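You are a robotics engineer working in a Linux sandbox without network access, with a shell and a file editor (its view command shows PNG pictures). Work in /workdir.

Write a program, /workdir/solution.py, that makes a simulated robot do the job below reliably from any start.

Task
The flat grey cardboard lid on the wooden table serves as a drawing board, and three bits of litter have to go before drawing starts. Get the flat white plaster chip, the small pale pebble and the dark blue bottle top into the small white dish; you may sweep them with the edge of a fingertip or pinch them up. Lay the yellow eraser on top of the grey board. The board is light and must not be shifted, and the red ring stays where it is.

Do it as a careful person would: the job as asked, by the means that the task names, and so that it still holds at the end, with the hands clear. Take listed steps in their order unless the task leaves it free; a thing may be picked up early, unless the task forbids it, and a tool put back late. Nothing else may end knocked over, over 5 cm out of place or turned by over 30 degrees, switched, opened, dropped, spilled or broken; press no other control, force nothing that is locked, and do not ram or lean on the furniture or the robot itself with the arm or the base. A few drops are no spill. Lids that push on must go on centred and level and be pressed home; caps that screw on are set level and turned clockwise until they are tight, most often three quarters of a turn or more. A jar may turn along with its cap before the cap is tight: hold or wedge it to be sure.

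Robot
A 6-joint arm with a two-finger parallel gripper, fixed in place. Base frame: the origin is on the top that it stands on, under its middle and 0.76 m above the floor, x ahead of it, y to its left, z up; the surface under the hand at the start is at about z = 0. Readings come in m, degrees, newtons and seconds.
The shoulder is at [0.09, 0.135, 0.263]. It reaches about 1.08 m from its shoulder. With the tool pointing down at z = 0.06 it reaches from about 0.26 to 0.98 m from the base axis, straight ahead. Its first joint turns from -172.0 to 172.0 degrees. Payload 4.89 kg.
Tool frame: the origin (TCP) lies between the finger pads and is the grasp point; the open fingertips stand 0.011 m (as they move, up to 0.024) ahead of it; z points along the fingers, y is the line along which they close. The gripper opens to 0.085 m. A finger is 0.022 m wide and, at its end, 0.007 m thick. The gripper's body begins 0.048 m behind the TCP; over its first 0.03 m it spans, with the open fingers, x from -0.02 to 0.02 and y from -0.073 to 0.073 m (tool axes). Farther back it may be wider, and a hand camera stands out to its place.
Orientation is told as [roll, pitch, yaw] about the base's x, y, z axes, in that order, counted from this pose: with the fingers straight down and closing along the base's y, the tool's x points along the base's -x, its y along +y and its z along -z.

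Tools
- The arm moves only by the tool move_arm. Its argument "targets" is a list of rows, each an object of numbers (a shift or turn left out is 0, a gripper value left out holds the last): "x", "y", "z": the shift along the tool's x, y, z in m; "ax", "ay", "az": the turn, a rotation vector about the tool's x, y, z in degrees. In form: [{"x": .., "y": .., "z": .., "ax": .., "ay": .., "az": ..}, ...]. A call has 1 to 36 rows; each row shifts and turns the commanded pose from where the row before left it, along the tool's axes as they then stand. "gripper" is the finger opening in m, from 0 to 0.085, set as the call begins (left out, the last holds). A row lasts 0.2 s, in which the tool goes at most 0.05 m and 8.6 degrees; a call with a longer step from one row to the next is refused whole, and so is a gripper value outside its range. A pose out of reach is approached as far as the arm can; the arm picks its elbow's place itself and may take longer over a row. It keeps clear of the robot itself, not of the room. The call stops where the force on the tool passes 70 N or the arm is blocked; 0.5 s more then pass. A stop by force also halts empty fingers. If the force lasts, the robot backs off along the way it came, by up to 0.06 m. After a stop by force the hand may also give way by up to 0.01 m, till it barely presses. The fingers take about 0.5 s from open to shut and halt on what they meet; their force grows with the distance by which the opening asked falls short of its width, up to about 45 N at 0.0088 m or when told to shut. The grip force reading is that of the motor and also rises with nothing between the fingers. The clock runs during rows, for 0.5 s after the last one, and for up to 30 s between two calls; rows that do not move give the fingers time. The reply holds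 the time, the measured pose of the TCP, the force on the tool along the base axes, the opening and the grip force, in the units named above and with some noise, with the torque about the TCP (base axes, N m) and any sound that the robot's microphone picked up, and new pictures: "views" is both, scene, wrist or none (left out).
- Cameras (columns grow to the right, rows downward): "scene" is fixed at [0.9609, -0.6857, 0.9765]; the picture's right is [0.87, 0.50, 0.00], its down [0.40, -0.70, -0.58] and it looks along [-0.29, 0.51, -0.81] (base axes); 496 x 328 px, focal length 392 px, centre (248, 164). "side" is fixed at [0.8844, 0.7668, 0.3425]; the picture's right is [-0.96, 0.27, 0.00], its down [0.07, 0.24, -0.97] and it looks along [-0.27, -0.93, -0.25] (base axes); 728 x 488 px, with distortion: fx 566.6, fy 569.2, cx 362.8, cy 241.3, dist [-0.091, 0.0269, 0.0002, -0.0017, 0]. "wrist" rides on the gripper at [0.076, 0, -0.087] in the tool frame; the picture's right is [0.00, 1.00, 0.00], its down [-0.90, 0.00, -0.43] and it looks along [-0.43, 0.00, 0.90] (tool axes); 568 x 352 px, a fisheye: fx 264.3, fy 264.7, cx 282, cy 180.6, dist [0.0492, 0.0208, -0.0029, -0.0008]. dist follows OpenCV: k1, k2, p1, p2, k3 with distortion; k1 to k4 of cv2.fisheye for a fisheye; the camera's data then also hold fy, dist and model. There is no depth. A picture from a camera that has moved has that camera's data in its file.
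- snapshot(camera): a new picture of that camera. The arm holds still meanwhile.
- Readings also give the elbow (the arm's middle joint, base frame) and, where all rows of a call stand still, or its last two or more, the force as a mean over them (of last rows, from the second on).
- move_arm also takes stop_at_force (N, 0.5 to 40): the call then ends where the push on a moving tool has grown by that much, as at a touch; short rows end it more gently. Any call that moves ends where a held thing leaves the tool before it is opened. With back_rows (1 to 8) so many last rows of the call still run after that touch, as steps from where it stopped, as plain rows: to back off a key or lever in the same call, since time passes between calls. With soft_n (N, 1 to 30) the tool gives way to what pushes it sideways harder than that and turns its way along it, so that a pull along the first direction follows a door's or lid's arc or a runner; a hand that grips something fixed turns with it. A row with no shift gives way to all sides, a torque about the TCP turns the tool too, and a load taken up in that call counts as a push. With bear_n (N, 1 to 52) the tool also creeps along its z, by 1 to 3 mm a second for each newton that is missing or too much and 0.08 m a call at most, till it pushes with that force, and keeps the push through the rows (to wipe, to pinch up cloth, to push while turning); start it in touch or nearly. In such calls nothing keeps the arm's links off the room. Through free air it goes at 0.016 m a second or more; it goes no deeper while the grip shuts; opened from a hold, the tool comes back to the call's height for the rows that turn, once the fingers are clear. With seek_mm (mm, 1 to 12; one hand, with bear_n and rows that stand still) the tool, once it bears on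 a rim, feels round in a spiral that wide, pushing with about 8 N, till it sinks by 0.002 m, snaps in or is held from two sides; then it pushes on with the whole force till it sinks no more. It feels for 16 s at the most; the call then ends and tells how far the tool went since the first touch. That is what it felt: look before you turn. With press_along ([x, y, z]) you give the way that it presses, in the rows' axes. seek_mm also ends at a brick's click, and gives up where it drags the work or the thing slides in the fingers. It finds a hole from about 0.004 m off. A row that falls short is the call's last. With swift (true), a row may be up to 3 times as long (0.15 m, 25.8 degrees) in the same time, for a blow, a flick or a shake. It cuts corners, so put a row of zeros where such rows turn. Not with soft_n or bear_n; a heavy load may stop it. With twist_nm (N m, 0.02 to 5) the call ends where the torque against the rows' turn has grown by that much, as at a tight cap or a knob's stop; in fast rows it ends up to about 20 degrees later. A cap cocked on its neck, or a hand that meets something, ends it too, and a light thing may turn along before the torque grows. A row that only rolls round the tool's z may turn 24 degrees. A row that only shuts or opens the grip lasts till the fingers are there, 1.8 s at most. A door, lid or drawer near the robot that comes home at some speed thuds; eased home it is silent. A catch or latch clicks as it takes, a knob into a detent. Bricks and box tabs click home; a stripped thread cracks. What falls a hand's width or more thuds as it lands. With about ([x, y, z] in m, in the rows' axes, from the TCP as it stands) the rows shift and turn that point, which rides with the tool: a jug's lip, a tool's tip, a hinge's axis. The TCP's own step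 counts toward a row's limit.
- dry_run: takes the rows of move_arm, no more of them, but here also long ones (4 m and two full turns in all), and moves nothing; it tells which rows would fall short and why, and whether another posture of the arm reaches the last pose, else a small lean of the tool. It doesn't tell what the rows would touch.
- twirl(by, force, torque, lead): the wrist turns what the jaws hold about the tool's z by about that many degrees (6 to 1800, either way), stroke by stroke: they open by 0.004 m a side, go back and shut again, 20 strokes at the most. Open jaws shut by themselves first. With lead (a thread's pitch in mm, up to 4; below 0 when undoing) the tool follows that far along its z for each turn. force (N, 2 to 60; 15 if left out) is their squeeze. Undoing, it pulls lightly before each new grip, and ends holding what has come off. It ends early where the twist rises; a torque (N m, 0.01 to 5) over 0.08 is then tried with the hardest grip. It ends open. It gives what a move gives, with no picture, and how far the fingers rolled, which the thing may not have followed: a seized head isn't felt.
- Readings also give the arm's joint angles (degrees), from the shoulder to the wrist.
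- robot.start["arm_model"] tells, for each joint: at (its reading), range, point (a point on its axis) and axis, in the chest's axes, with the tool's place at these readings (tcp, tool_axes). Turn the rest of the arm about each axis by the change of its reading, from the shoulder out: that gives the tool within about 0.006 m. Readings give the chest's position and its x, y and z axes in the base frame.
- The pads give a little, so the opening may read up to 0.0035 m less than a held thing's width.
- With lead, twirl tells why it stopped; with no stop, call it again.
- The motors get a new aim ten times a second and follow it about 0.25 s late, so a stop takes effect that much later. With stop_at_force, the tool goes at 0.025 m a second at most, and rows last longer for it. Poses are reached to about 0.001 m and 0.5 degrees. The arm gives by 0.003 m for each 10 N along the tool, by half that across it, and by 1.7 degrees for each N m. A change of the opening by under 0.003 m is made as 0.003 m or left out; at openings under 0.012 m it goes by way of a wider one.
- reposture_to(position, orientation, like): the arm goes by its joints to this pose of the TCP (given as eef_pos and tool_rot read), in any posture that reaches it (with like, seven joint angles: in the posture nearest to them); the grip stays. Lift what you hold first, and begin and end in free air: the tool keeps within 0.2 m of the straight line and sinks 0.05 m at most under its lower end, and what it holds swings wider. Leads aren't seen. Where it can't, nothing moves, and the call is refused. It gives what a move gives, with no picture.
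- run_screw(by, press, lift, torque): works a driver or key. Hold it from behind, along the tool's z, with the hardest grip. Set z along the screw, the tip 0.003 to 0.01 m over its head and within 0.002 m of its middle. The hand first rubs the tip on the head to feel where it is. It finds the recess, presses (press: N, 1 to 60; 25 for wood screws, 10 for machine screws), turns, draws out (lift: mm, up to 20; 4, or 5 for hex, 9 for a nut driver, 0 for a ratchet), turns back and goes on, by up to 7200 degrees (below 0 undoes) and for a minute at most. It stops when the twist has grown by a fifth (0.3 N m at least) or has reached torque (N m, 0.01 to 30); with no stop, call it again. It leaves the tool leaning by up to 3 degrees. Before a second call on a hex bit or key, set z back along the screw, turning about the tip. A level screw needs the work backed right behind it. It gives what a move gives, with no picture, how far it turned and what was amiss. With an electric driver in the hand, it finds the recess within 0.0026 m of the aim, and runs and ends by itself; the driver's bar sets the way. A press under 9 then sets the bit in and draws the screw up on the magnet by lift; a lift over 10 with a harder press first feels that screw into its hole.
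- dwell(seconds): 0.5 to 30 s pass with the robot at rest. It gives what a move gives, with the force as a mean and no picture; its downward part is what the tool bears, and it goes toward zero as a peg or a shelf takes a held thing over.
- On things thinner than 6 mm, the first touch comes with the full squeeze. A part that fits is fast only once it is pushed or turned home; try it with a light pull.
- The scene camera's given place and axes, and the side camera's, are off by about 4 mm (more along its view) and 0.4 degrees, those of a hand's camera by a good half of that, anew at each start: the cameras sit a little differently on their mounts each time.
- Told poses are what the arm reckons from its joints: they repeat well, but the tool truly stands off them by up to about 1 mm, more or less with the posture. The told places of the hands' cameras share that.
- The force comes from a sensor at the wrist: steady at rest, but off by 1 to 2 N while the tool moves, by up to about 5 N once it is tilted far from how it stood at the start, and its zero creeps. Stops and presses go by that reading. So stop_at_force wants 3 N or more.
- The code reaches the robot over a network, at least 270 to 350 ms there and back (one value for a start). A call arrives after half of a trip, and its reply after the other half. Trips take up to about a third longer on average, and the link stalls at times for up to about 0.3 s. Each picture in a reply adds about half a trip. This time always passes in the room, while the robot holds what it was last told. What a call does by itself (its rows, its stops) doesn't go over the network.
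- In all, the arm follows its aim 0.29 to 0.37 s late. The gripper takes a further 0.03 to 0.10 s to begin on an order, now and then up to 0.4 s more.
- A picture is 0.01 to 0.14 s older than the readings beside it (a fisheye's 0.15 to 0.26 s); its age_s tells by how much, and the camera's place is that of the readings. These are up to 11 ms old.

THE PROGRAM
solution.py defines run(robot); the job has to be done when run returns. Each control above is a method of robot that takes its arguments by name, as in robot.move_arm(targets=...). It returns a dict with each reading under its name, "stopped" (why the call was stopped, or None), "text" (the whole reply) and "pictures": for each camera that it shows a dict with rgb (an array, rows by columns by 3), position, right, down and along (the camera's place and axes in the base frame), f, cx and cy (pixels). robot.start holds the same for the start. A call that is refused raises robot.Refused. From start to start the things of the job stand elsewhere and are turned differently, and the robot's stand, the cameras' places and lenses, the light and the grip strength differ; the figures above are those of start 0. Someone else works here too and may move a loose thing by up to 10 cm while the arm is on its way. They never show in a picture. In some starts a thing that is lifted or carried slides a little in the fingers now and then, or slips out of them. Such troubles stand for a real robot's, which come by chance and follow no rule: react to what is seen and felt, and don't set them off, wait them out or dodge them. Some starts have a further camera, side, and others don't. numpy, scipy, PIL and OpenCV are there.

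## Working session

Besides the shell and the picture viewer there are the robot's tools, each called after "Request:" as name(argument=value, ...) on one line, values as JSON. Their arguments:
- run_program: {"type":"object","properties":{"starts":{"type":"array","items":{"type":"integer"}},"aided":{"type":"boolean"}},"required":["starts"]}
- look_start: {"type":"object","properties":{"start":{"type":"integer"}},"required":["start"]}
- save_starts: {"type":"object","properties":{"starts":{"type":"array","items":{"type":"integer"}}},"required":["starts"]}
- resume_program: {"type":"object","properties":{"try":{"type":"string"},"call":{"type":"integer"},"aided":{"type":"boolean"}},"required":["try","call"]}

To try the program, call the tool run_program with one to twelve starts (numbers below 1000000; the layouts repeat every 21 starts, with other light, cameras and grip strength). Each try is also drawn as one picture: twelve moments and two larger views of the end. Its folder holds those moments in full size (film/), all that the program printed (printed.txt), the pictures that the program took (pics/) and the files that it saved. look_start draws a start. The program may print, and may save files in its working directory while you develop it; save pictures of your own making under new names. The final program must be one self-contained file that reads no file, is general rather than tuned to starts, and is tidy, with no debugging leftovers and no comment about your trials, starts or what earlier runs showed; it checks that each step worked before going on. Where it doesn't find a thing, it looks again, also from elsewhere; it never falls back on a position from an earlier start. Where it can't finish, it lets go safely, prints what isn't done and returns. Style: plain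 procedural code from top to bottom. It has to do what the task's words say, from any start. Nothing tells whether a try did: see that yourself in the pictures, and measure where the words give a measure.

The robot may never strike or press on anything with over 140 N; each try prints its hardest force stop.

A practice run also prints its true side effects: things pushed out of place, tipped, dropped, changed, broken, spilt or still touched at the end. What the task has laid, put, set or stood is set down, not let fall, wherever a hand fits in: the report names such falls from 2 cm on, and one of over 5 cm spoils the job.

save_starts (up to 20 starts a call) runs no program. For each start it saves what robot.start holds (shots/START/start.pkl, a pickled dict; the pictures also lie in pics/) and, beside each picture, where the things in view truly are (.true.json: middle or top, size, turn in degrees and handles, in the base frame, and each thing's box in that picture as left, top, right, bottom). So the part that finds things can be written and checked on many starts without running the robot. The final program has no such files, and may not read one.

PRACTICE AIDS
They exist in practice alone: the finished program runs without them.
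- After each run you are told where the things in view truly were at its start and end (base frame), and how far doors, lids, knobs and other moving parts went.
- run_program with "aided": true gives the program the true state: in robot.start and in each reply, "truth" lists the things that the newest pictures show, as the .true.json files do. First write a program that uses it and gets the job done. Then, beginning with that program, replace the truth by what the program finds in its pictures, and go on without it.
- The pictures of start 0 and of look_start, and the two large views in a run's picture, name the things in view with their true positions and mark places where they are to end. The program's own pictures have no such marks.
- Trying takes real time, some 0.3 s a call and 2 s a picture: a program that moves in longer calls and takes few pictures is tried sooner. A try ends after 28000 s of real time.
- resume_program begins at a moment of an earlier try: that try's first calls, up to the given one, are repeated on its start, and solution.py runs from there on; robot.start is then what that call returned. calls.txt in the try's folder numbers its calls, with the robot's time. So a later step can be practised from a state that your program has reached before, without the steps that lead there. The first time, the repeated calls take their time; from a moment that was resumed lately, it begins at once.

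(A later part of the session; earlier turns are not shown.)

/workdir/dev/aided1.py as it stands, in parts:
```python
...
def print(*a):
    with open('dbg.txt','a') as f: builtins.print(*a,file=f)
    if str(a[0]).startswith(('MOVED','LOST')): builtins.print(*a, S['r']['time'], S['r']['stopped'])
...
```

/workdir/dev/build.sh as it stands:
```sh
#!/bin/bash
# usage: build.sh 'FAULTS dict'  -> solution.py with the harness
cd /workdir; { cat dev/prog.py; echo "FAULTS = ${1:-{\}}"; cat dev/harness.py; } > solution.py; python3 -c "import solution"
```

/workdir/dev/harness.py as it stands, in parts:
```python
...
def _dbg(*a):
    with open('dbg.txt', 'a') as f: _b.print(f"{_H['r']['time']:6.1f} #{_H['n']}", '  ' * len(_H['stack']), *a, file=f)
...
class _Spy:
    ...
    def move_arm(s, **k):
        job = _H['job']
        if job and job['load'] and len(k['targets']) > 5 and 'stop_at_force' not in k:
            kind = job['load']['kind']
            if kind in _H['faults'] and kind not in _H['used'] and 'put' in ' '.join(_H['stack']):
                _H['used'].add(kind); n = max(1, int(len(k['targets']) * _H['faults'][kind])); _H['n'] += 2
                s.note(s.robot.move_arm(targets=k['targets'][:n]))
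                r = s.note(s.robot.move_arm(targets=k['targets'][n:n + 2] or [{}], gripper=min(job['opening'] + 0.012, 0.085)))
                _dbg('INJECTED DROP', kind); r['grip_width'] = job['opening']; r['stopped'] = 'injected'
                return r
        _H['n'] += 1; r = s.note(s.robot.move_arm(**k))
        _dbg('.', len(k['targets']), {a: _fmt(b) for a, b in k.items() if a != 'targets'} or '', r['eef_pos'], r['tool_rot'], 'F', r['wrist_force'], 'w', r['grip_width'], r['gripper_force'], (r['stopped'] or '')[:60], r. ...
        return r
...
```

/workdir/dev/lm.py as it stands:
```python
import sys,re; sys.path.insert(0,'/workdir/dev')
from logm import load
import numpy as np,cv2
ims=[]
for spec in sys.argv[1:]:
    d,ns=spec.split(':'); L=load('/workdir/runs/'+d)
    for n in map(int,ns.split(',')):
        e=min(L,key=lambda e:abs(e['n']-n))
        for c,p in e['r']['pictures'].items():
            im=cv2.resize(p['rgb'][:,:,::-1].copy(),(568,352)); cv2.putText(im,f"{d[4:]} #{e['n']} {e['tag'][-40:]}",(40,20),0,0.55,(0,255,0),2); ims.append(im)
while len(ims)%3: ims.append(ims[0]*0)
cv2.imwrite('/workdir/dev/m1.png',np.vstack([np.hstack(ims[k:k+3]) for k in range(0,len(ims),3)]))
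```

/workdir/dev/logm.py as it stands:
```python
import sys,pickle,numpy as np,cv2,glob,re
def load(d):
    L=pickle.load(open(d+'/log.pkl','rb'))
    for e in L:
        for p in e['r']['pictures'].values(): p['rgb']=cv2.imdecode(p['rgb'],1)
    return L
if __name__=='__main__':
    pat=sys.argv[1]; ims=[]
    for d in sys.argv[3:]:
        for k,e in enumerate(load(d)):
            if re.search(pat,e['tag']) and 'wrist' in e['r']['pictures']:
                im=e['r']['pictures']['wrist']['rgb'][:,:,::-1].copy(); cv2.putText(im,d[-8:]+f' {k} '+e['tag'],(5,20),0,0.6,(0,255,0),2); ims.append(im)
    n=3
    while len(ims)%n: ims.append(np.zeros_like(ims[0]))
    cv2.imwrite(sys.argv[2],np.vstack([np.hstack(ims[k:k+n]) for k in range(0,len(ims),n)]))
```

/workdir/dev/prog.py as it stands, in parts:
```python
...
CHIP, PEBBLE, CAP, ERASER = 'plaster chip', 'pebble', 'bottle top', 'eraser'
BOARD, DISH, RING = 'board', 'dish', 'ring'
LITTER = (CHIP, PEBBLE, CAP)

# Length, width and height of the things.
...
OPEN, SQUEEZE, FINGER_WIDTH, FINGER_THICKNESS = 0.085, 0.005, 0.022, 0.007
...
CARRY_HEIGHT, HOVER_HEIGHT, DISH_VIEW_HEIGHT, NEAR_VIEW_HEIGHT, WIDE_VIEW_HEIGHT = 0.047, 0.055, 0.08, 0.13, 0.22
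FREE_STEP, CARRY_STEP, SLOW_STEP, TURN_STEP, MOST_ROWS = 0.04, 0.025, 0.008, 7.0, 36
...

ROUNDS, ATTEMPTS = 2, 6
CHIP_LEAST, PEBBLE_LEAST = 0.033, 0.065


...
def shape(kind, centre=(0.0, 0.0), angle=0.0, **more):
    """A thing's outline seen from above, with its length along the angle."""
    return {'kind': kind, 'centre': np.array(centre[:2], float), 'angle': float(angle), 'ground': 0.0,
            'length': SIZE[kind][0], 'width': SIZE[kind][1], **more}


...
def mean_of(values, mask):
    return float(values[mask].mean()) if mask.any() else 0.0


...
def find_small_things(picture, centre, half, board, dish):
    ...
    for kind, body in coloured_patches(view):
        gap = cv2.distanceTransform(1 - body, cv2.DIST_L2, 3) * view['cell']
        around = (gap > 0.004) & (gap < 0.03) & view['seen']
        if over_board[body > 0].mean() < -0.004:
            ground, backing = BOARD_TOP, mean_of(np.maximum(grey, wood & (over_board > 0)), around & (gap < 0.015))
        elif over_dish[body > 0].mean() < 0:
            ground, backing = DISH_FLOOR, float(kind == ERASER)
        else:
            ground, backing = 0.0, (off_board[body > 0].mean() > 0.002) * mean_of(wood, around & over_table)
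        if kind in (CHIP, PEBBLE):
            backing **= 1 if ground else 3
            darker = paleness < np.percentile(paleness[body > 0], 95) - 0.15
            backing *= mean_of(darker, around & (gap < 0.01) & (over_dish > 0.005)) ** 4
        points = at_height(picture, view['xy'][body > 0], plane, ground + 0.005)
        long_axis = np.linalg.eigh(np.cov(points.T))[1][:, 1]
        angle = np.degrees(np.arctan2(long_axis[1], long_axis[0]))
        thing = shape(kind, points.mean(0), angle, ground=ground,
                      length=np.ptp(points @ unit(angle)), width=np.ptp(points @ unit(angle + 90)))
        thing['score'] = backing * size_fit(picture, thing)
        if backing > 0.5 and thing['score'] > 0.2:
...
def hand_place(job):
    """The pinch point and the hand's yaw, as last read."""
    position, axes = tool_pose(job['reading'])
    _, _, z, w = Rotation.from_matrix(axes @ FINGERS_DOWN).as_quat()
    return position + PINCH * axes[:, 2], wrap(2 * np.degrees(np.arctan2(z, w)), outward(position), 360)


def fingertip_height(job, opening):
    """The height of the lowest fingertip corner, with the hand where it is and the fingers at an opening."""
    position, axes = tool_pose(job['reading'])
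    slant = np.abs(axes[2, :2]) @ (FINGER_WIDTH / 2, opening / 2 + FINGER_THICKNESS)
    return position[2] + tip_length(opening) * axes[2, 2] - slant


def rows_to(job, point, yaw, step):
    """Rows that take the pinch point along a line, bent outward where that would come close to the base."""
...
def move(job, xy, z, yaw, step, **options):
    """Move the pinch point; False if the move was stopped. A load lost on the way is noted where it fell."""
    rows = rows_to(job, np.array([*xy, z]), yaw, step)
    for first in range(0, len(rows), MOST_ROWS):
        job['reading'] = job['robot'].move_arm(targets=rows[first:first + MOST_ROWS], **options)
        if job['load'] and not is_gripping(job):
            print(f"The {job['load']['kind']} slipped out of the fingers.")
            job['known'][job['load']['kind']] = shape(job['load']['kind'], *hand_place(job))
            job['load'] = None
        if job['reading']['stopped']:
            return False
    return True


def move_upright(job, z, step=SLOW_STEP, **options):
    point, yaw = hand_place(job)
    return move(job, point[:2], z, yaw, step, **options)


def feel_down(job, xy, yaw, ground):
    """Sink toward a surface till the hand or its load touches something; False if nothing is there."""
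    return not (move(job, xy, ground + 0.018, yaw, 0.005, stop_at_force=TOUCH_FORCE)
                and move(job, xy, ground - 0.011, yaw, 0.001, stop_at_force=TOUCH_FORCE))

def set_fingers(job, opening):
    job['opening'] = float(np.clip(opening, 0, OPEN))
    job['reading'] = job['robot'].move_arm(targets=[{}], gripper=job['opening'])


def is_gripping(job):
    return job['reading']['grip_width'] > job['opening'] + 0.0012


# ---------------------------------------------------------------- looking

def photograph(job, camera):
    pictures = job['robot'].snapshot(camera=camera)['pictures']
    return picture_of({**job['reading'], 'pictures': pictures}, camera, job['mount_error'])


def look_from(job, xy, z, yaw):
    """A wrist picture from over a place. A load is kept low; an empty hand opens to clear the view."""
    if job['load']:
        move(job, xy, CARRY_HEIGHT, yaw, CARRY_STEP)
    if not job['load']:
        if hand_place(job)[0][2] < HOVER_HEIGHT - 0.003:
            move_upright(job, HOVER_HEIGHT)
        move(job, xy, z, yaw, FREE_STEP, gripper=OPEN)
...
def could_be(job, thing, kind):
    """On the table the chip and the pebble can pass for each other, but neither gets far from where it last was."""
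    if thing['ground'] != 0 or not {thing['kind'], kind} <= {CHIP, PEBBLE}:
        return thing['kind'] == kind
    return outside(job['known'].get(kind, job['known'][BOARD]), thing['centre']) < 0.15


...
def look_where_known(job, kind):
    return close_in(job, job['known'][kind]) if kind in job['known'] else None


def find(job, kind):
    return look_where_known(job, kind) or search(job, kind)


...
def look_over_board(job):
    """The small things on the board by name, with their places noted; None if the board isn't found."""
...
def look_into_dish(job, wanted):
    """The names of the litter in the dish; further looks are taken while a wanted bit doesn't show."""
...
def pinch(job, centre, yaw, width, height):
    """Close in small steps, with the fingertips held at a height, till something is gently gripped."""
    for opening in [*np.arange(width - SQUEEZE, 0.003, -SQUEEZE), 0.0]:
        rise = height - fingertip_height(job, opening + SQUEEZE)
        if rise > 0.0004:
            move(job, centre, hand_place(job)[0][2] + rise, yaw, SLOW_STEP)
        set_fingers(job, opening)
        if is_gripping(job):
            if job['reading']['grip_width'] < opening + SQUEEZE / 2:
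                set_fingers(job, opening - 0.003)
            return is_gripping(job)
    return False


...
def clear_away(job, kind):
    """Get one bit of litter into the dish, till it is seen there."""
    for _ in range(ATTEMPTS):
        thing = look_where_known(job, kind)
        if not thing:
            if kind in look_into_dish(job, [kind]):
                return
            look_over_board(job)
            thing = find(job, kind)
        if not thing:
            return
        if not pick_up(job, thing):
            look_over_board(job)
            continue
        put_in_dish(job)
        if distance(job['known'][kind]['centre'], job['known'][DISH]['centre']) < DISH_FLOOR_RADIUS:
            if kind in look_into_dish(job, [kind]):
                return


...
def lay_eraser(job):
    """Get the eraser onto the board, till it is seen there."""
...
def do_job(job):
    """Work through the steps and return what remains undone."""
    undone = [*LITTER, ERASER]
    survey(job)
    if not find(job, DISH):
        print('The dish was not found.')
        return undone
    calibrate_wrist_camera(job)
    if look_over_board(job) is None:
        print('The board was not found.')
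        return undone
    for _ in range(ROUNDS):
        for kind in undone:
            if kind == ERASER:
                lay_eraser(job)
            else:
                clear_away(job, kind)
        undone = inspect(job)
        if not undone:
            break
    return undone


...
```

```bash
cd /workdir/dev && python3 - <<'E'
s=open('prog.py').read()
def rep(a,b):
    global s
    assert s.count(a)==1,(s.count(a),a)
    s=s.replace(a,b)
rep("""        rise = height - fingertip_height(job, opening + SQUEEZE)
""","""        rise = height - min(fingertip_height(job, gap) for gap in (job['reading']['grip_width'], opening + SQUEEZE))
""")
rep("""            ground, backing = 0.0, (off_board[body > 0].mean() > 0.002) * mean_of(wood, around & over_table)
        if kind in (CHIP, PEBBLE):
            backing **= 1 if ground else 3
""","""            beside_board = off_board[body > 0].mean() > 0.002
            ground, backing = 0.0, beside_board * mean_of(wood, around & over_table) ** (3 if kind in PALE else 1)
        if kind in PALE:
""")
rep("LITTER = (CHIP, PEBBLE, CAP)\n","LITTER, PALE = (CHIP, PEBBLE, CAP), (CHIP, PEBBLE)\n")
rep("if thing['ground'] != 0 or not {thing['kind'], kind} <= {CHIP, PEBBLE}:","if thing['ground'] != 0 or kind not in PALE or thing['kind'] not in PALE:")
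rep("""ROUNDS, ATTEMPTS = 2, 6
CHIP_LEAST, PEBBLE_LEAST = 0.033, 0.065
""","""# The least scores at which the chip and the pebble count as seen against the white of the dish.
CHIP_LEAST, PEBBLE_LEAST = 0.033, 0.065

# How often the whole job is gone through, and how often one thing is tried in a round.
ROUNDS, ATTEMPTS = 2, 6
""")
rep("""    \"\"\"Move the pinch point; False if the move was stopped. A load lost on the way is noted where it fell.\"\"\"
    rows = rows_to(job, np.array([*xy, z]), yaw, step)
    for first in range(0, len(rows), MOST_ROWS):
        job['reading'] = job['robot'].move_arm(targets=rows[first:first + MOST_ROWS], **options)
        if job['load'] and not is_gripping(job):
            print(f"The {job['load']['kind']} slipped out of the fingers.")
            job['known'][job['load']['kind']] = shape(job['load']['kind'], *hand_place(job))
            job['load'] = None
        if job['reading']['stopped']:
            return False
    return True
""","""    \"\"\"Move the pinch point and mind the load; False if the move was stopped.\"\"\"
    rows = rows_to(job, np.array([*xy, z]), yaw, step)
    for first in range(0, len(rows), MOST_ROWS):
        job['reading'] = job['robot'].move_arm(targets=rows[first:first + MOST_ROWS], **options)
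        stopped = job['reading']['stopped']
        mind_load(job)
        if stopped:
            return False
    return True
""")
rep("""def is_gripping(job):
    return job['reading']['grip_width'] > job['opening'] + 0.0012
""","""def is_gripping(job):
    return job['reading']['grip_width'] > job['opening'] + 0.0012


def part_with_load(job):
    \"\"\"Note that the load has left the fingers about where the hand is.\"\"\"
    kind, job['load'] = job['load']['kind'], None
    job['known'][kind] = shape(kind, *hand_place(job))


def mind_load(job):
    \"\"\"Tighten a grip that has gone slack; if that meets nothing, the load is lost.\"\"\"
    if job['load'] and not is_gripping(job):
        set_fingers(job, job['opening'] - 0.003)
        if not is_gripping(job):
            print(f"The {job['load']['kind']} slipped out of the fingers.")
            part_with_load(job)
""")
rep("""    point, yaw = hand_place(job)
    move_upright(job, point[2] + 0.002)
    if job['load']:
        job['known'][job['load']['kind']] = shape(job['load']['kind'], point, yaw)
        job['load'] = None
    set_fingers(job, job['reading']['grip_width'] + 0.005)
    move_upright(job, max(point[2] + 0.02, HOVER_HEIGHT))
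""","""    height = hand_place(job)[0][2]
    move_upright(job, height + 0.002)
    if job['load']:
        part_with_load(job)
    set_fingers(job, job['reading']['grip_width'] + 0.005)
    move_upright(job, max(height + 0.02, HOVER_HEIGHT))
""")
rep("""    \"\"\"Get one bit of litter into the dish, till it is seen there.\"\"\"
    for _ in range(ATTEMPTS):
        thing = look_where_known(job, kind)
        if not thing:
            if kind in look_into_dish(job, [kind]):
                return
            look_over_board(job)
            thing = find(job, kind)
        if not thing:
            return
""","""    \"\"\"Get one bit of litter into the dish; True once it is seen there.\"\"\"
    for _ in range(ATTEMPTS):
        thing = look_where_known(job, kind)
        if not thing:
            if kind in look_into_dish(job, [kind]):
                return True
            look_over_board(job)
            thing = find(job, kind)
        if not thing:
            return False
""")
rep("""            if kind in look_into_dish(job, [kind]):
                return


""","""            if kind in look_into_dish(job, [kind]):
                return True
    return False


""")
rep("""    for _ in range(ROUNDS):
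        for kind in undone:
            if kind == ERASER:
                lay_eraser(job)
            else:
                clear_away(job, kind)
""","""    for rounds_left in reversed(range(ROUNDS)):
        cleared = [clear_away(job, kind) for kind in LITTER if kind in undone]
        if ERASER in undone and (all(cleared) or not rounds_left):
            lay_eraser(job)
""")
open('prog.py','w').write(s)
h=open('harness.py').read()
h=h.replace("_dbg('INJECTED DROP', kind); r['grip_width'] = job['opening']; r['stopped'] = 'injected'","_dbg('INJECTED DROP', kind); r['grip_width'] = job['opening']; r['stopped'] = 'injected'")
open('harness.py','w').write(h)
E
./build.sh "{CHIP:0.45,PEBBLE:0.7,CAP:0.55,ERASER:0.62}"
```

```text
(no output)
```

Request:
run_program(starts=[500,501,502,503,504,505,506,507,508,509,510,511], aided=true)

```text
start 500: the program ran to its end; ended at 320 s after 161 calls; force stops 0; side effects: none; picture: runs/020_start500/film.png
truly, at the start (base frame, m): plaster chip middle [0.602, -0.671, 0.031], turned -110.0 degrees; trinket dish middle [0.607, -0.051, 0.012], turned 46.0 degrees; pebble middle [0.51, -0.626, 0.032], turned -110.0 degrees; bottle top middle [0.592, -0.55, 0.034], turned -110.0 degrees; eraser middle [0.181, -0.542, 0.005], turned -38.0 degrees; shoe box lid middle [0.578, -0.588, 0.014], turned -110.0 degrees; curtain ring middle [0.31, -0.207, 0.005], turned 90.0 degrees
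truly, at the end (base frame, m): plaster chip middle [0.608, -0.065, 0.011], turned -97.0 degrees; trinket dish middle [0.607, -0.051, 0.012], turned 46.0 degrees; pebble middle [0.615, -0.041, 0.012], turned -34.0 degrees; bottle top middle [0.591, -0.04, 0.014], turned -99.0 degrees; eraser middle [0.575, -0.588, 0.037], turned 111.0 degrees; shoe box lid middle [0.578, -0.588, 0.014], turned -110.0 degrees
The plaster chip slipped out of the fingers.
The pebble slipped out of the fingers.
The bottle top slipped out of the fingers.
The eraser slipped out of the fingers.
Done: the litter is in the dish and the eraser lies on the board.
t 319.4 calls 161 cpu 11

start 501: the program ran to its end; ended at 323 s after 159 calls; force stops 0; side effects: none; picture: runs/020_start501/film.png
truly, at the start (base frame, m): plaster chip middle [0.319, -0.351, 0.031], turned 174.0 degrees; trinket dish middle [0.613, -0.672, 0.012], turned -22.0 degrees; pebble middle [0.341, -0.251, 0.032], turned 174.0 degrees; bottle top middle [0.434, -0.312, 0.034], turned 174.0 degrees; eraser middle [0.522, -0.031, 0.005], turned 12.0 degrees; shoe box lid middle [0.395, -0.308, 0.014], turned 174.0 degrees
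truly, at the end (base frame, m): plaster chip middle [0.603, -0.685, 0.011], turned -143.0 degrees; trinket dish middle [0.612, -0.673, 0.012], turned -23.0 degrees; pebble middle [0.628, -0.678, 0.012], turned 105.0 degrees; bottle top middle [0.616, -0.655, 0.014], turned 120.0 degrees; eraser middle [0.393, -0.308, 0.033], turned 48.0 degrees; shoe box lid middle [0.395, -0.308, 0.014], turned 174.0 degrees; curtain ring middle [0.675, -0.264, 0.005], turned -45.0 degrees
The plaster chip slipped out of the fingers.
The pebble slipped out of the fingers.
The bottle top slipped out of the fingers.
The eraser slipped out of the fingers.
Done: the litter is in the dish and the eraser lies on the board.
t 323.0 calls 159 cpu 11

start 502: the program ran to its end; ended at 316 s after 159 calls; force stops 0; side effects: none; picture: runs/020_start502/film.png
truly, at the start (base frame, m): plaster chip middle [0.412, -0.299, 0.031], turned -56.0 degrees; trinket dish middle [0.675, -0.691, 0.012], turned -128.0 degrees; pebble middle [0.321, -0.347, 0.032], turned -56.0 degrees; bottle top middle [0.308, -0.236, 0.034], turned -56.0 degrees; eraser middle [0.43, -0.078, 0.005], turned 66.0 degrees; shoe box lid middle [0.33, -0.269, 0.014], turned -56.0 degrees
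truly, at the end (base frame, m): plaster chip middle [0.666, -0.7, 0.011], turned 43.0 degrees; trinket dish middle [0.675, -0.691, 0.012], turned -128.0 degrees; pebble middle [0.694, -0.693, 0.012], turned -78.0 degrees; bottle top middle [0.676, -0.671, 0.014], turned -78.0 degrees; eraser middle [0.33, -0.269, 0.033], turned 45.0 degrees; shoe box lid middle [0.33, -0.269, 0.014], turned -56.0 degrees
The plaster chip slipped out of the fingers.
The pebble slipped out of the fingers.
The bottle top slipped out of the fingers.
The eraser slipped out of the fingers.
Done: the litter is in the dish and the eraser lies on the board.
t 316.2 calls 159 cpu 11

start 503: the program ran to its end; ended at 433 s after 229 calls; force stops 0; side effects: none; picture: runs/020_start503/film.png
truly, at the start (base frame, m): plaster chip middle [0.554, -0.29, 0.031], turned -27.0 degrees; trinket dish middle [0.595, -0.523, 0.012], turned -44.0 degrees; pebble middle [0.497, -0.375, 0.032], turned -27.0 degrees; bottle top middle [0.432, -0.284, 0.034], turned -27.0 degrees; eraser middle [0.647, 0.211, 0.005], turned 142.0 degrees; shoe box lid middle [0.468, -0.303, 0.014], turned -27.0 degrees
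truly, at the end (base frame, m): plaster chip middle [0.578, -0.383, 0.031], turned -2.0 degrees; trinket dish middle [0.595, -0.523, 0.012], turned -44.0 degrees; pebble middle [0.618, -0.527, 0.012], turned -156.0 degrees; bottle top middle [0.587, -0.509, 0.014], turned -80.0 degrees; eraser middle [0.469, -0.303, 0.033], turned 53.0 degrees; shoe box lid middle [0.468, -0.303, 0.014], turned -27.0 degrees; curtain ring middle [0.713, -0.135, 0.005], turned -45.0 degrees
The plaster chip slipped out of the fingers.
The pebble slipped out of the fingers.
The bottle top slipped out of the fingers.
The eraser slipped out of the fingers.
Not done: the plaster chip is not seen in the dish.
Not done: the pebble is not seen in the dish.
t 432.7 calls 229 cpu 26

start 504: the program ran to its end; ended at 303 s after 159 calls; force stops 0; side effects: none; picture: runs/020_start504/film.png
truly, at the start (base frame, m): plaster chip middle [0.834, 0.068, 0.031], turned 76.0 degrees; trinket dish middle [0.388, -0.142, 0.012], turned -163.0 degrees; pebble middle [0.93, 0.032, 0.032], turned 76.0 degrees; bottle top middle [0.856, -0.052, 0.034], turned 76.0 degrees; eraser middle [0.662, -0.502, 0.005], turned 34.0 degrees; shoe box lid middle [0.866, -0.013, 0.014], turned 76.0 degrees; curtain ring middle [0.488, -0.29, 0.005], turned 180.0 degrees
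truly, at the end (base frame, m): plaster chip middle [0.382, -0.153, 0.011], turned 67.0 degrees; trinket dish middle [0.388, -0.142, 0.012], turned -163.0 degrees; pebble middle [0.402, -0.135, 0.012], turned -61.0 degrees; bottle top middle [0.38, -0.125, 0.014], turned 16.0 degrees; eraser middle [0.866, -0.016, 0.033], turned -91.0 degrees; shoe box lid middle [0.866, -0.013, 0.014], turned 76.0 degrees
The plaster chip slipped out of the fingers.
The pebble slipped out of the fingers.
The bottle top slipped out of the fingers.
The eraser slipped out of the fingers.
Done: the litter is in the dish and the eraser lies on the board.
t 302.9 calls 159 cpu 11

start 505: the program ran to its end; ended at 579 s after 277 calls; force stops 0; side effects: none; picture: runs/020_start505/film.png
truly, at the start (base frame, m): plaster chip middle [0.508, -0.268, 0.031], turned 33.0 degrees; trinket dish middle [0.909, -0.258, 0.012], turned -115.0 degrees; pebble middle [0.553, -0.36, 0.032], turned 33.0 degrees; bottle top middle [0.442, -0.371, 0.034], turned 33.0 degrees; eraser middle [0.509, 0.117, 0.005], turned 127.0 degrees; shoe box lid middle [0.476, -0.349, 0.014], turned 33.0 degrees; curtain ring middle [0.65, 0.047, 0.005], turned 0.0 degrees
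truly, at the end (base frame, m): plaster chip middle [0.905, -0.271, 0.011], turned -105.0 degrees; trinket dish middle [0.909, -0.258, 0.012], turned -115.0 degrees; pebble middle [0.85, -0.252, 0.004], turned 115.0 degrees; bottle top middle [0.905, -0.243, 0.022], turned 116.0 degrees; eraser middle [0.476, -0.347, 0.033], turned 50.0 degrees; shoe box lid middle [0.476, -0.349, 0.014], turned 33.0 degrees
The plaster chip slipped out of the fingers.
The pebble slipped out of the fingers.
The bottle top slipped out of the fingers.
The eraser slipped out of the fingers.
Not done: the pebble is not seen in the dish.
t 578.4 calls 277 cpu 29

start 506: the program ran to its end; ended at 327 s after 161 calls; force stops 0; side effects: none; picture: runs/020_start506/film.png
truly, at the start (base frame, m): plaster chip middle [0.477, -0.516, 0.031], turned 56.0 degrees; trinket dish middle [0.487, -0.229, 0.012], turned 100.0 degrees; pebble middle [0.555, -0.583, 0.032], turned 56.0 degrees; bottle top middle [0.457, -0.636, 0.034], turned 56.0 degrees; eraser middle [0.217, -0.812, 0.005], turned -40.0 degrees; shoe box lid middle [0.479, -0.603, 0.014], turned 56.0 degrees; curtain ring middle [0.26, -0.417, 0.005], turned 90.0 degrees
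truly, at the end (base frame, m): 
The plaster chip slipped out of the fingers.
The pebble slipped out of the fingers.
The bottle top slipped out of the fingers.
The eraser slipped out of the fingers.
Done: the litter is in the dish and the eraser lies on the board.
t 326.8 calls 161 cpu 11

start 507: the program ran to its end; ended at 261 s after 144 calls; force stops 0; side effects: none; picture: runs/020_start507/film.png
truly, at the start (base frame, m): plaster chip middle [0.545, -0.426, 0.031], turned 23.0 degrees; trinket dish middle [0.639, -0.696, 0.012], turned -33.0 degrees; pebble middle [0.575, -0.524, 0.032], turned 23.0 degrees; bottle top middle [0.464, -0.517, 0.034], turned 23.0 degrees; eraser middle [0.64, -0.049, 0.005], turned 134.0 degrees; shoe box lid middle [0.501, -0.501, 0.014], turned 23.0 degrees
truly, at the end (base frame, m): plaster chip middle [0.629, -0.702, 0.011], turned 38.0 degrees; trinket dish middle [0.639, -0.695, 0.012], turned -34.0 degrees; pebble middle [0.653, -0.699, 0.012], turned 12.0 degrees; bottle top middle [0.641, -0.673, 0.016], turned -12.0 degrees; eraser middle [0.499, -0.497, 0.037], turned -87.0 degrees; shoe box lid middle [0.501, -0.501, 0.014], turned 23.0 degrees; curtain ring middle [0.713, -0.303, 0.005], turned -45.0 degrees
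The plaster chip slipped out of the fingers.
The pebble slipped out of the fingers.
The bottle top slipped out of the fingers.
The eraser slipped out of the fingers.
Done: the litter is in the dish and the eraser lies on the board.
t 260.4 calls 144 cpu 11

start 508: the program ran to its end; ended at 317 s after 159 calls; force stops 0; side effects: none; picture: runs/020_start508/film.png
truly, at the start (base frame, m): plaster chip middle [0.337, -0.234, 0.031], turned 92.0 degrees; trinket dish middle [0.759, -0.572, 0.012], turned -101.0 degrees; pebble middle [0.439, -0.243, 0.032], turned 92.0 degrees; bottle top middle [0.391, -0.343, 0.034], turned 92.0 degrees; eraser middle [0.748, -0.083, 0.005], turned 84.0 degrees; shoe box lid middle [0.39, -0.303, 0.014], turned 92.0 degrees
truly, at the end (base frame, m): plaster chip middle [0.749, -0.582, 0.011], turned 48.0 degrees; trinket dish middle [0.759, -0.572, 0.012], turned -101.0 degrees; pebble middle [0.779, -0.567, 0.012], turned -58.0 degrees; bottle top middle [0.756, -0.555, 0.014], turned 71.0 degrees; eraser middle [0.391, -0.303, 0.033], turned 47.0 degrees; shoe box lid middle [0.39, -0.303, 0.014], turned 92.0 degrees; curtain ring middle [0.698, -0.287, 0.005], turned -45.0 degrees
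The plaster chip slipped out of the fingers.
The pebble slipped out of the fingers.
The bottle top slipped out of the fingers.
The eraser slipped out of the fingers.
Done: the litter is in the dish and the eraser lies on the board.
t 316.6 calls 159 cpu 10

start 509: the program ran to its end; ended at 407 s after 215 calls; force stops 0; side effects: none; picture: runs/020_start509/film.png
truly, at the start (base frame, m): plaster chip middle [0.808, -0.047, 0.031], turned 74.0 degrees; trinket dish middle [0.54, 0.146, 0.012], turned 94.0 degrees; pebble middle [0.903, -0.086, 0.032], turned 74.0 degrees; bottle top middle [0.826, -0.167, 0.034], turned 74.0 degrees; eraser middle [0.513, -0.312, 0.005], turned 114.0 degrees; shoe box lid middle [0.837, -0.129, 0.014], turned 74.0 degrees; curtain ring middle [0.516, -0.149, 0.005], turned 135.0 degrees
truly, at the end (base frame, m): plaster chip middle [0.546, 0.134, 0.011], turned 104.0 degrees; trinket dish middle [0.54, 0.146, 0.012], turned 94.0 degrees; pebble middle [0.546, 0.161, 0.012], turned 158.0 degrees; bottle top middle [0.522, 0.151, 0.014], turned 70.0 degrees; eraser middle [0.707, -0.202, 0.033], turned 94.0 degrees; shoe box lid middle [0.837, -0.129, 0.014], turned 74.0 degrees; curtain ring middle [0.516, -0.149, 0.005], turned 135.0 degrees
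The plaster chip slipped out of the fingers.
The pebble slipped out of the fingers.
The bottle top slipped out of the fingers.
The eraser slipped out of the fingers.
Not done: the eraser is not seen on the board.
t 407.0 calls 215 cpu 24

start 510: the program ran to its end; ended at 460 s after 235 calls; force stops 0; side effects: none; picture: runs/020_start510/film.png
truly, at the start (base frame, m): plaster chip middle [0.436, -0.261, 0.031], turned -45.0 degrees; trinket dish middle [0.488, -0.404, 0.012], turned 136.0 degrees; pebble middle [0.356, -0.325, 0.032], turned -45.0 degrees; bottle top middle [0.322, -0.218, 0.034], turned -45.0 degrees; eraser middle [0.586, -0.025, 0.005], turned -95.0 degrees; shoe box lid middle [0.35, -0.247, 0.014], turned -45.0 degrees; curtain ring middle [0.607, -0.197, 0.005], turned -45.0 degrees
truly, at the end (base frame, m): plaster chip middle [0.454, -0.351, 0.003], turned -49.0 degrees; trinket dish middle [0.488, -0.404, 0.012], turned 136.0 degrees; pebble middle [0.47, -0.409, 0.012], turned -37.0 degrees; bottle top middle [0.491, -0.388, 0.014], turned -96.0 degrees; eraser middle [0.348, -0.245, 0.033], turned 140.0 degrees; shoe box lid middle [0.349, -0.248, 0.014], turned -45.0 degrees; curtain ring middle [0.607, -0.197, 0.005], turned -45.0 degrees
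The plaster chip slipped out of the fingers.
The pebble slipped out of the fingers.
The bottle top slipped out of the fingers.
The eraser slipped out of the fingers.
Not done: the plaster chip is not seen in the dish.
t 460.0 calls 235 cpu 26

start 511: the program ran to its end; ended at 270 s after 141 calls; force stops 0; side effects: none; picture: runs/020_start511/film.png
truly, at the start (base frame, m): plaster chip middle [0.562, -0.174, 0.031], turned -45.0 degrees; trinket dish middle [0.432, -0.415, 0.012], turned -77.0 degrees; pebble middle [0.482, -0.238, 0.032], turned -45.0 degrees; bottle top middle [0.448, -0.132, 0.034], turned -45.0 degrees; eraser middle [0.564, 0.035, 0.005], turned 159.0 degrees; shoe box lid middle [0.477, -0.16, 0.014], turned -45.0 degrees; curtain ring middle [0.717, -0.131, 0.005], turned -45.0 degrees
truly, at the end (base frame, m): plaster chip middle [0.424, -0.426, 0.011], turned -134.0 degrees; trinket dish middle [0.432, -0.415, 0.012], turned -77.0 degrees; pebble middle [0.45, -0.413, 0.012], turned -69.0 degrees; bottle top middle [0.43, -0.402, 0.022], turned -160.0 degrees; eraser middle [0.509, -0.084, 0.033], turned 104.0 degrees; shoe box lid middle [0.477, -0.16, 0.014], turned -45.0 degrees; curtain ring middle [0.717, -0.131, 0.005], turned -45.0 degrees
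The plaster chip slipped out of the fingers.
The pebble slipped out of the fingers.
The bottle top slipped out of the fingers.
The eraser slipped out of the fingers.
Done: the litter is in the dish and the eraser lies on the board.
t 269.5 calls 141 cpu 10
```

```bash
cd /workdir && for s in 505 510 503; do echo == $s; grep -v ' \. ' runs/020_start$s/dbg.txt | grep -E 'plan_grasp|pick_up|search|INJECT|dish_contents' | cut -c1-170 | uniq -f3 | head -48; done; python3 dev/lm.py 020_start505:70,80,100 020_start510:30,45,60 020_start503:30,200,222
```

```text
== 505
  28.1 #14    pick_up  <plaster chip [ 0.509 -0.271] a121 g0.028 39x20 s0.804 err [ 1.2 -2.5] -2deg>
  28.1 #14      plan_grasp -> [[ 0.5092 -0.2705] -59.0579 0.041 0.019]
  41.7 #20    pick_up -> True
  45.6 #22        INJECTED DROP plaster chip
  56.3 #30    pick_up  <plaster chip [ 0.682 -0.28 ] a-148 g0.0 38x20 s0.998 err [2.4 0.4] 1deg>
  56.3 #30      plan_grasp -> [[ 0.6824 -0.2796] 32.2395 0.041 0.019]
  72.3 #36    pick_up -> True
  75.4 #38        dish_contents -> []
  90.4 #46      dish_contents -> [<plaster chip [ 0.908 -0.272] a165 g0.0 39x19 s0.049 err [ 3.1 -1.2] 1deg>]
  96.2 #50    pick_up  <pebble [ 0.554 -0.361] a136 g0.028 26x15 s0.685 err [ 1.4 -0.8] 13deg>
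  96.2 #50      plan_grasp -> [[ 0.5544 -0.3608] -44.4833 0.038 0.016]
 110.9 #56    pick_up -> True
 115.4 #58        INJECTED DROP pebble
 126.3 #66    pick_up  <pebble [ 0.841 -0.25 ] a52 g0.0 21x13 s0.479 err [-1.7 -2.6] 14deg>
 126.3 #66      plan_grasp -> [[ 0.8342 -0.2441] -37.9208 0.045 0.03]
 146.5 #75    pick_up -> True
 148.5 #77        dish_contents -> [<plaster chip [ 0.907 -0.271] a165 g0.0 39x19 s0.064 err [ 2.1 -0.2] 1deg>]
 166.5 #85      dish_contents -> [<plaster chip [ 0.907 -0.271] a165 g0.0 39x19 s0.050 err [ 2.1 -0.2] 1deg>]
 170.9 #87      dish_contents -> [<plaster chip [ 0.908 -0.272] a165 g0.0 39x19 s0.046 err [ 3.1 -1.2] 1deg>]
 177.8 #89      dish_contents -> [<plaster chip [ 0.908 -0.271] a165 g0.0 39x19 s0.050 err [ 3.1 -0.2] 1deg>]
 187.4 #93      dish_contents -> [<plaster chip [ 0.908 -0.271] a165 g0.0 39x19 s0.051 err [ 3.1 -0.2] 1deg>]
 191.8 #95      dish_contents -> [<plaster chip [ 0.908 -0.272] a165 g0.0 39x19 s0.045 err [ 3.1 -1.2] 1deg>]
 198.7 #97      dish_contents -> [<plaster chip [ 0.908 -0.271] a165 g0.0 39x19 s0.052 err [ 3.1 -0.2] 1deg>]
 208.1 #101    search  pebble
 276.4 #133    pick_up  <bottle top [ 0.445 -0.373] a165 g0.028 30x29 s0.809 err [ 3.3 -2.3] 42deg>
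 276.4 #133      plan_grasp -> [[ 0.4453 -0.3733] -44.0945 0.05 0.028]
 289.9 #139    pick_up -> True
 294.4 #141        INJECTED DROP bottle top
 304.8 #149      dish_contents -> [<plaster chip [ 0.908 -0.272] a165 g0.0 39x19 s0.051 err [ 3.1 -1.2] 1deg>]
 309.2 #151      dish_contents -> [<plaster chip [ 0.908 -0.272] a165 g0.0 39x19 s0.045 err [ 3.1 -1.2] 1deg>]
 316.1 #153      dish_contents -> [<plaster chip [ 0.907 -0.271] a165 g0.0 39x19 s0.050 err [ 2.1 -0.2] 1deg>]
 324.1 #157    search  bottle top
 342.7 #168    search -> <bottle top [ 0.722 -0.308] a138 g0.0 22x14 s0.272 err [ 9.2 -4.8] -83deg>
 342.7 #168    pick_up  <bottle top [ 0.722 -0.308] a138 g0.0 22x14 s0.272 err [ 9.2 -4.8] -83deg>
 342.7 #168      plan_grasp -> [[ 0.7222 -0.3078] -41.5699 0.033 0.011]
 357.3 #174    pick_up -> True
 360.0 #176        dish_contents -> [<plaster chip [ 0.907 -0.271] a165 g0.0 39x19 s0.064 err [ 2.1 -0.2] 1deg>]
 375.9 #184      dish_contents -> [<bottle top [ 0.908 -0.241] a0 g0.0 28x28 s0.000 err [2.7 1.9] -26deg> <plaster chip [ 0.908 -0.271] a165 g0.0 39x19 s0.055 err [ 3.1 -
 377.8 #186      dish_contents -> [<bottle top [ 0.908 -0.241] a0 g0.0 28x28 s0.000 err [2.6 1.7] -26deg> <plaster chip [ 0.908 -0.271] a165 g0.0 39x19 s0.054 err [ 3.1 -
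 382.1 #188      dish_contents -> [<bottle top [ 0.907 -0.239] a0 g0.0 28x28 s0.000 err [1.7 3.8] -26deg> <plaster chip [ 0.908 -0.271] a165 g0.0 39x19 s0.059 err [ 3.1 -
 389.1 #190      dish_contents -> [<bottle top [ 0.904 -0.243] a0 g0.0 28x28 s0.000 err [-1.   0.2] -26deg> <plaster chip [ 0.908 -0.271] a165 g0.0 39x19 s0.051 err [ 3.1
 402.2 #196      dish_contents -> [<bottle top [ 0.908 -0.241] a0 g0.0 28x28 s0.000 err [2.9 1.6] -26deg> <plaster chip [ 0.908 -0.27 ] a165 g0.0 39x19 s0.052 err [3.1 0.
 406.6 #198      dish_contents -> [<bottle top [ 0.907 -0.239] a0 g0.0 28x28 s0.000 err [2.  3.9] -26deg> <plaster chip [ 0.908 -0.27 ] a165 g0.0 39x19 s0.058 err [3.1 0.
 413.4 #200      dish_contents -> [<bottle top [ 0.904 -0.243] a0 g0.0 28x28 s0.000 err [-0.9 -0.1] -26deg> <plaster chip [ 0.908 -0.27 ] a165 g0.0 39x19 s0.050 err [3.1 
 422.6 #204    search  pebble
 496.6 #238    pick_up  <eraser [0.511 0.117] a-143 g0.0 38x20 s0.994 err [2.4 0.3] 0deg>
 496.6 #238      plan_grasp -> [[0.5114 0.1173] 37.477 0.04 0.018]
 511.6 #244    pick_up -> True
== 510
  26.0 #14    pick_up  <plaster chip [ 0.433 -0.263] a-136 g0.028 38x19 s0.984 err [-3.  -2.4] -1deg>
  26.0 #14      plan_grasp -> [[ 0.433  -0.2634] 43.7071 0.041 0.019]
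  39.9 #20    pick_up -> True
  43.3 #22        INJECTED DROP plaster chip
  53.8 #30      dish_contents -> []
  73.8 #38    search  plaster chip
 135.2 #70    pick_up  <pebble [ 0.357 -0.323] a52 g0.028 24x15 s0.789 err [0.6 1.6] 7deg>
 135.2 #70      plan_grasp -> [[ 0.3566 -0.3234] -127.967 0.038 0.016]
 149.1 #76    pick_up -> True
 153.2 #78        INJECTED DROP pebble
 158.7 #84      dish_contents -> [<pebble [ 0.469 -0.411] a45 g0.0 30x16 s0.105 err [-1.2 -1.7] -8deg>]
 164.0 #88    pick_up  <bottle top [ 0.323 -0.219] a160 g0.028 34x30 s0.918 err [ 0.7 -1.3] -65deg>
 164.0 #88      plan_grasp -> [[ 0.3227 -0.2193] -39.8529 0.05 0.028]
 177.3 #94    pick_up -> True
 180.8 #96        INJECTED DROP bottle top
 189.3 #104    pick_up  <bottle top [ 0.416 -0.322] a153 g0.028 33x29 s0.918 err [ 0.6 -1.1] -75deg>
 189.3 #104      plan_grasp -> [[ 0.4156 -0.3221] -42.173 0.05 0.028]
 203.3 #110    pick_up -> True
 205.4 #112        dish_contents -> [<pebble [ 0.47  -0.411] a45 g0.0 30x16 s0.111 err [-0.2 -1.7] -8deg>]
 222.3 #120      dish_contents -> [<bottle top [ 0.491 -0.387] a0 g0.0 28x28 s0.000 err [0.3 0.8] 6deg> <pebble [ 0.469 -0.411] a45 g0.0 30x16 s0.108 err [-1.2 -1.7] -8de
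 224.2 #122      dish_contents -> [<bottle top [ 0.491 -0.387] a0 g0.0 28x28 s0.000 err [0.4 0.8] 6deg> <pebble [ 0.469 -0.411] a45 g0.0 30x16 s0.106 err [-1.2 -1.7] -8de
 228.6 #124      dish_contents -> [<bottle top [ 0.492 -0.388] a0 g0.0 28x28 s0.000 err [0.6 0.4] 6deg> <pebble [ 0.47  -0.412] a45 g0.0 30x16 s0.106 err [-0.2 -2.7] -8de
 235.4 #126      dish_contents -> [<bottle top [ 0.491 -0.387] a0 g0.0 28x28 s0.000 err [-0.1  1.3] 6deg> <pebble [ 0.471 -0.41 ] a45 g0.0 30x16 s0.106 err [ 0.8 -0.7] -8
 247.2 #132      dish_contents -> [<bottle top [ 0.491 -0.387] a0 g0.0 28x28 s0.000 err [0.3 0.6] 6deg> <pebble [ 0.469 -0.411] a45 g0.0 30x16 s0.108 err [-1.2 -1.7] -8de
 251.5 #134      dish_contents -> [<bottle top [ 0.492 -0.387] a0 g0.0 28x28 s0.000 err [0.6 0.6] 6deg> <pebble [ 0.47  -0.412] a45 g0.0 30x16 s0.105 err [-0.2 -2.7] -8de
 258.3 #136      dish_contents -> [<bottle top [ 0.491 -0.387] a0 g0.0 28x28 s0.000 err [-0.3  1.1] 6deg> <pebble [ 0.471 -0.41 ] a45 g0.0 30x16 s0.108 err [ 0.8 -0.7] -8
 267.3 #140    search  plaster chip
 334.8 #174    pick_up  <eraser [ 0.587 -0.025] a175 g0.0 38x20 s0.993 err [ 0.5 -0.2] 0deg>
 334.8 #174      plan_grasp -> [[ 0.5865 -0.0252] -4.6146 0.04 0.018]
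 349.9 #180    pick_up -> True
 353.8 #182        INJECTED DROP eraser
 368.1 #192    pick_up  <eraser [ 0.408 -0.132] a152 g0.0 28x12 s0.553 err [ 6. -2.] 89deg>
 368.1 #192      plan_grasp -> [[ 0.4122 -0.1241] 62.2077 0.043 0.035]
 376.5 #195    pick_up -> False
 386.1 #202    pick_up  <eraser [ 0.406 -0.132] a151 g0.0 30x12 s0.674 err [ 5.  -2.6] 88deg>
 386.1 #202      plan_grasp -> [[ 0.4103 -0.1237] 61.3681 0.043 0.035]
 394.4 #205    pick_up -> False
 404.1 #212    pick_up  <eraser [ 0.401 -0.112] a145 g0.0 36x19 s1.000 err [ 1.2 -0.6] -1deg>
 404.1 #212      plan_grasp -> [[ 0.4029 -0.1091] 55.3784 0.057 0.035]
 421.5 #218    pick_up -> True
 443.7 #228      dish_contents -> [<bottle top [ 0.492 -0.387] a0 g0.0 28x28 s0.000 err [0.6 0.7] 6deg> <pebble [ 0.469 -0.411] a45 g0.0 30x16 s0.107 err [-1.2 -1.7] -8de
 448.0 #230      dish_contents -> [<bottle top [ 0.492 -0.388] a0 g0.0 28x28 s0.000 err [0.5 0.4] 6deg> <pebble [ 0.47  -0.412] a45 g0.0 30x16 s0.105 err [-0.2 -2.7] -8de
 454.8 #232      dish_contents -> [<bottle top [ 0.491 -0.387] a0 g0.0 28x28 s0.000 err [0.1 1.2] 6deg> <pebble [ 0.471 -0.41 ] a45 g0.0 30x16 s0.107 err [ 0.8 -0.7] -8de
== 503
  26.4 #14    pick_up  <plaster chip [ 0.553 -0.291] a61 g0.028 38x19 s0.990 err [-1.  -1.3] -2deg>
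  26.4 #14      plan_grasp -> [[ 0.553  -0.2913] -119.3226 0.041 0.019]
  39.6 #20    pick_up -> True
  42.7 #22        INJECTED DROP plaster chip
  52.4 #30      dish_contents -> []
  70.2 #38    search  plaster chip
 133.8 #72    pick_up  <pebble [ 0.497 -0.375] a73 g0.028 24x15 s0.788 err [ 0.3 -0.4] 10deg>
 133.8 #72      plan_grasp -> [[ 0.4973 -0.3754] -107.3322 0.038 0.016]
 147.6 #78    pick_up -> True
 151.1 #80        INJECTED DROP pebble
 156.7 #86      dish_contents -> [<pebble [ 0.618 -0.525] a120 g0.0 30x16 s0.111 err [0.  2.3] 6deg>]
 162.0 #90    pick_up  <bottle top [ 0.432 -0.286] a161 g0.028 34x29 s0.920 err [ 0.3 -2. ] -82deg>
 162.0 #90      plan_grasp -> [[ 0.4323 -0.286 ] -37.5293 0.05 0.028]
 175.4 #96    pick_up -> True
 179.2 #98        INJECTED DROP bottle top
 188.2 #106    pick_up  <bottle top [ 0.531 -0.426] a158 g0.028 33x30 s0.785 err [-0.5 -1.2] -79deg>
 188.2 #106      plan_grasp -> [[ 0.5315 -0.4262] -12.1152 0.05 0.028]
 202.4 #112    pick_up -> True
 204.5 #114        dish_contents -> [<pebble [ 0.616 -0.523] a90 g0.0 30x16 s0.097 err [-2.   4.3] -24deg>]
 219.9 #122      dish_contents -> [<bottle top [ 0.588 -0.511] a0 g0.0 28x28 s0.000 err [ 0.7 -1.7] -10deg> <pebble [ 0.618 -0.526] a105 g0.0 30x16 s0.111 err [0.  1.3] -
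 221.9 #124      dish_contents -> [<bottle top [ 0.588 -0.511] a0 g0.0 28x28 s0.000 err [ 0.8 -1.9] -10deg> <pebble [ 0.618 -0.525] a120 g0.0 30x16 s0.111 err [0.  2.3] 6
 226.2 #126      dish_contents -> [<bottle top [ 0.587 -0.51 ] a0 g0.0 28x28 s0.000 err [ 0.3 -0.9] -10deg> <pebble [ 0.617 -0.527] a120 g0.0 30x16 s0.114 err [-1.   0.3]
 233.0 #128      dish_contents -> [<bottle top [ 0.586 -0.511] a0 g0.0 28x28 s0.000 err [-0.8 -1.8] -10deg> <pebble [ 0.618 -0.527] a120 g0.0 30x16 s0.114 err [0.  0.3] 6
 246.3 #138      dish_contents -> [<bottle top [ 0.588 -0.51 ] a0 g0.0 28x28 s0.000 err [ 0.7 -1.3] -10deg> <pebble [ 0.618 -0.525] a105 g0.0 30x16 s0.110 err [0.  2.3] -
 250.6 #140      dish_contents -> [<bottle top [ 0.587 -0.51 ] a0 g0.0 28x28 s0.000 err [-0.1 -0.9] -10deg> <pebble [ 0.616 -0.524] a105 g0.0 30x16 s0.114 err [-2.   3.3]
 257.5 #142      dish_contents -> [<bottle top [ 0.586 -0.511] a0 g0.0 28x28 s0.000 err [-0.7 -2.1] -10deg> <pebble [ 0.618 -0.527] a120 g0.0 30x16 s0.115 err [0.  0.3] 6
 263.9 #146    search  plaster chip
 329.3 #180      dish_contents -> [<bottle top [ 0.588 -0.511] a0 g0.0 28x28 s0.000 err [ 0.8 -1.5] -10deg> <pebble [ 0.619 -0.526] a105 g0.0 30x16 s0.111 err [1.  1.3] -
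 341.9 #186    pick_up  <eraser [0.646 0.21 ] a52 g0.0 38x19 s0.994 err [-0.8 -1. ] 0deg>
 341.9 #186      plan_grasp -> [[0.6462 0.21  ] 52.1048 0.04 0.018]
 356.8 #192    pick_up -> True
 361.7 #194        INJECTED DROP eraser
 376.1 #202    pick_up  <eraser [ 0.545 -0.087] a-162 g0.0 39x19 s0.992 err [-0.9 -1. ] -0deg>
 376.1 #202      plan_grasp -> [[ 0.5451 -0.087 ] 17.8471 0.04 0.018]
 390.8 #208    pick_up -> True
 411.2 #218      dish_contents -> [<bottle top [ 0.588 -0.511] a0 g0.0 28x28 s0.000 err [ 0.8 -1.5] -10deg> <pebble [ 0.618 -0.525] a120 g0.0 30x16 s0.110 err [0.  2.3] 6
 415.6 #220      dish_contents -> [<bottle top [ 0.587 -0.51 ] a0 g0.0 28x28 s0.000 err [-0.2 -0.6] -10deg> <pebble [ 0.616 -0.525] a105 g0.0 30x16 s0.115 err [-2.   2.3]
 422.4 #222      dish_contents -> [<bottle top [ 0.586 -0.511] a0 g0.0 28x28 s0.000 err [-0.7 -2. ] -10deg> <pebble [ 0.618 -0.527] a120 g0.0 30x16 s0.114 err [0.  0.3] 6
```

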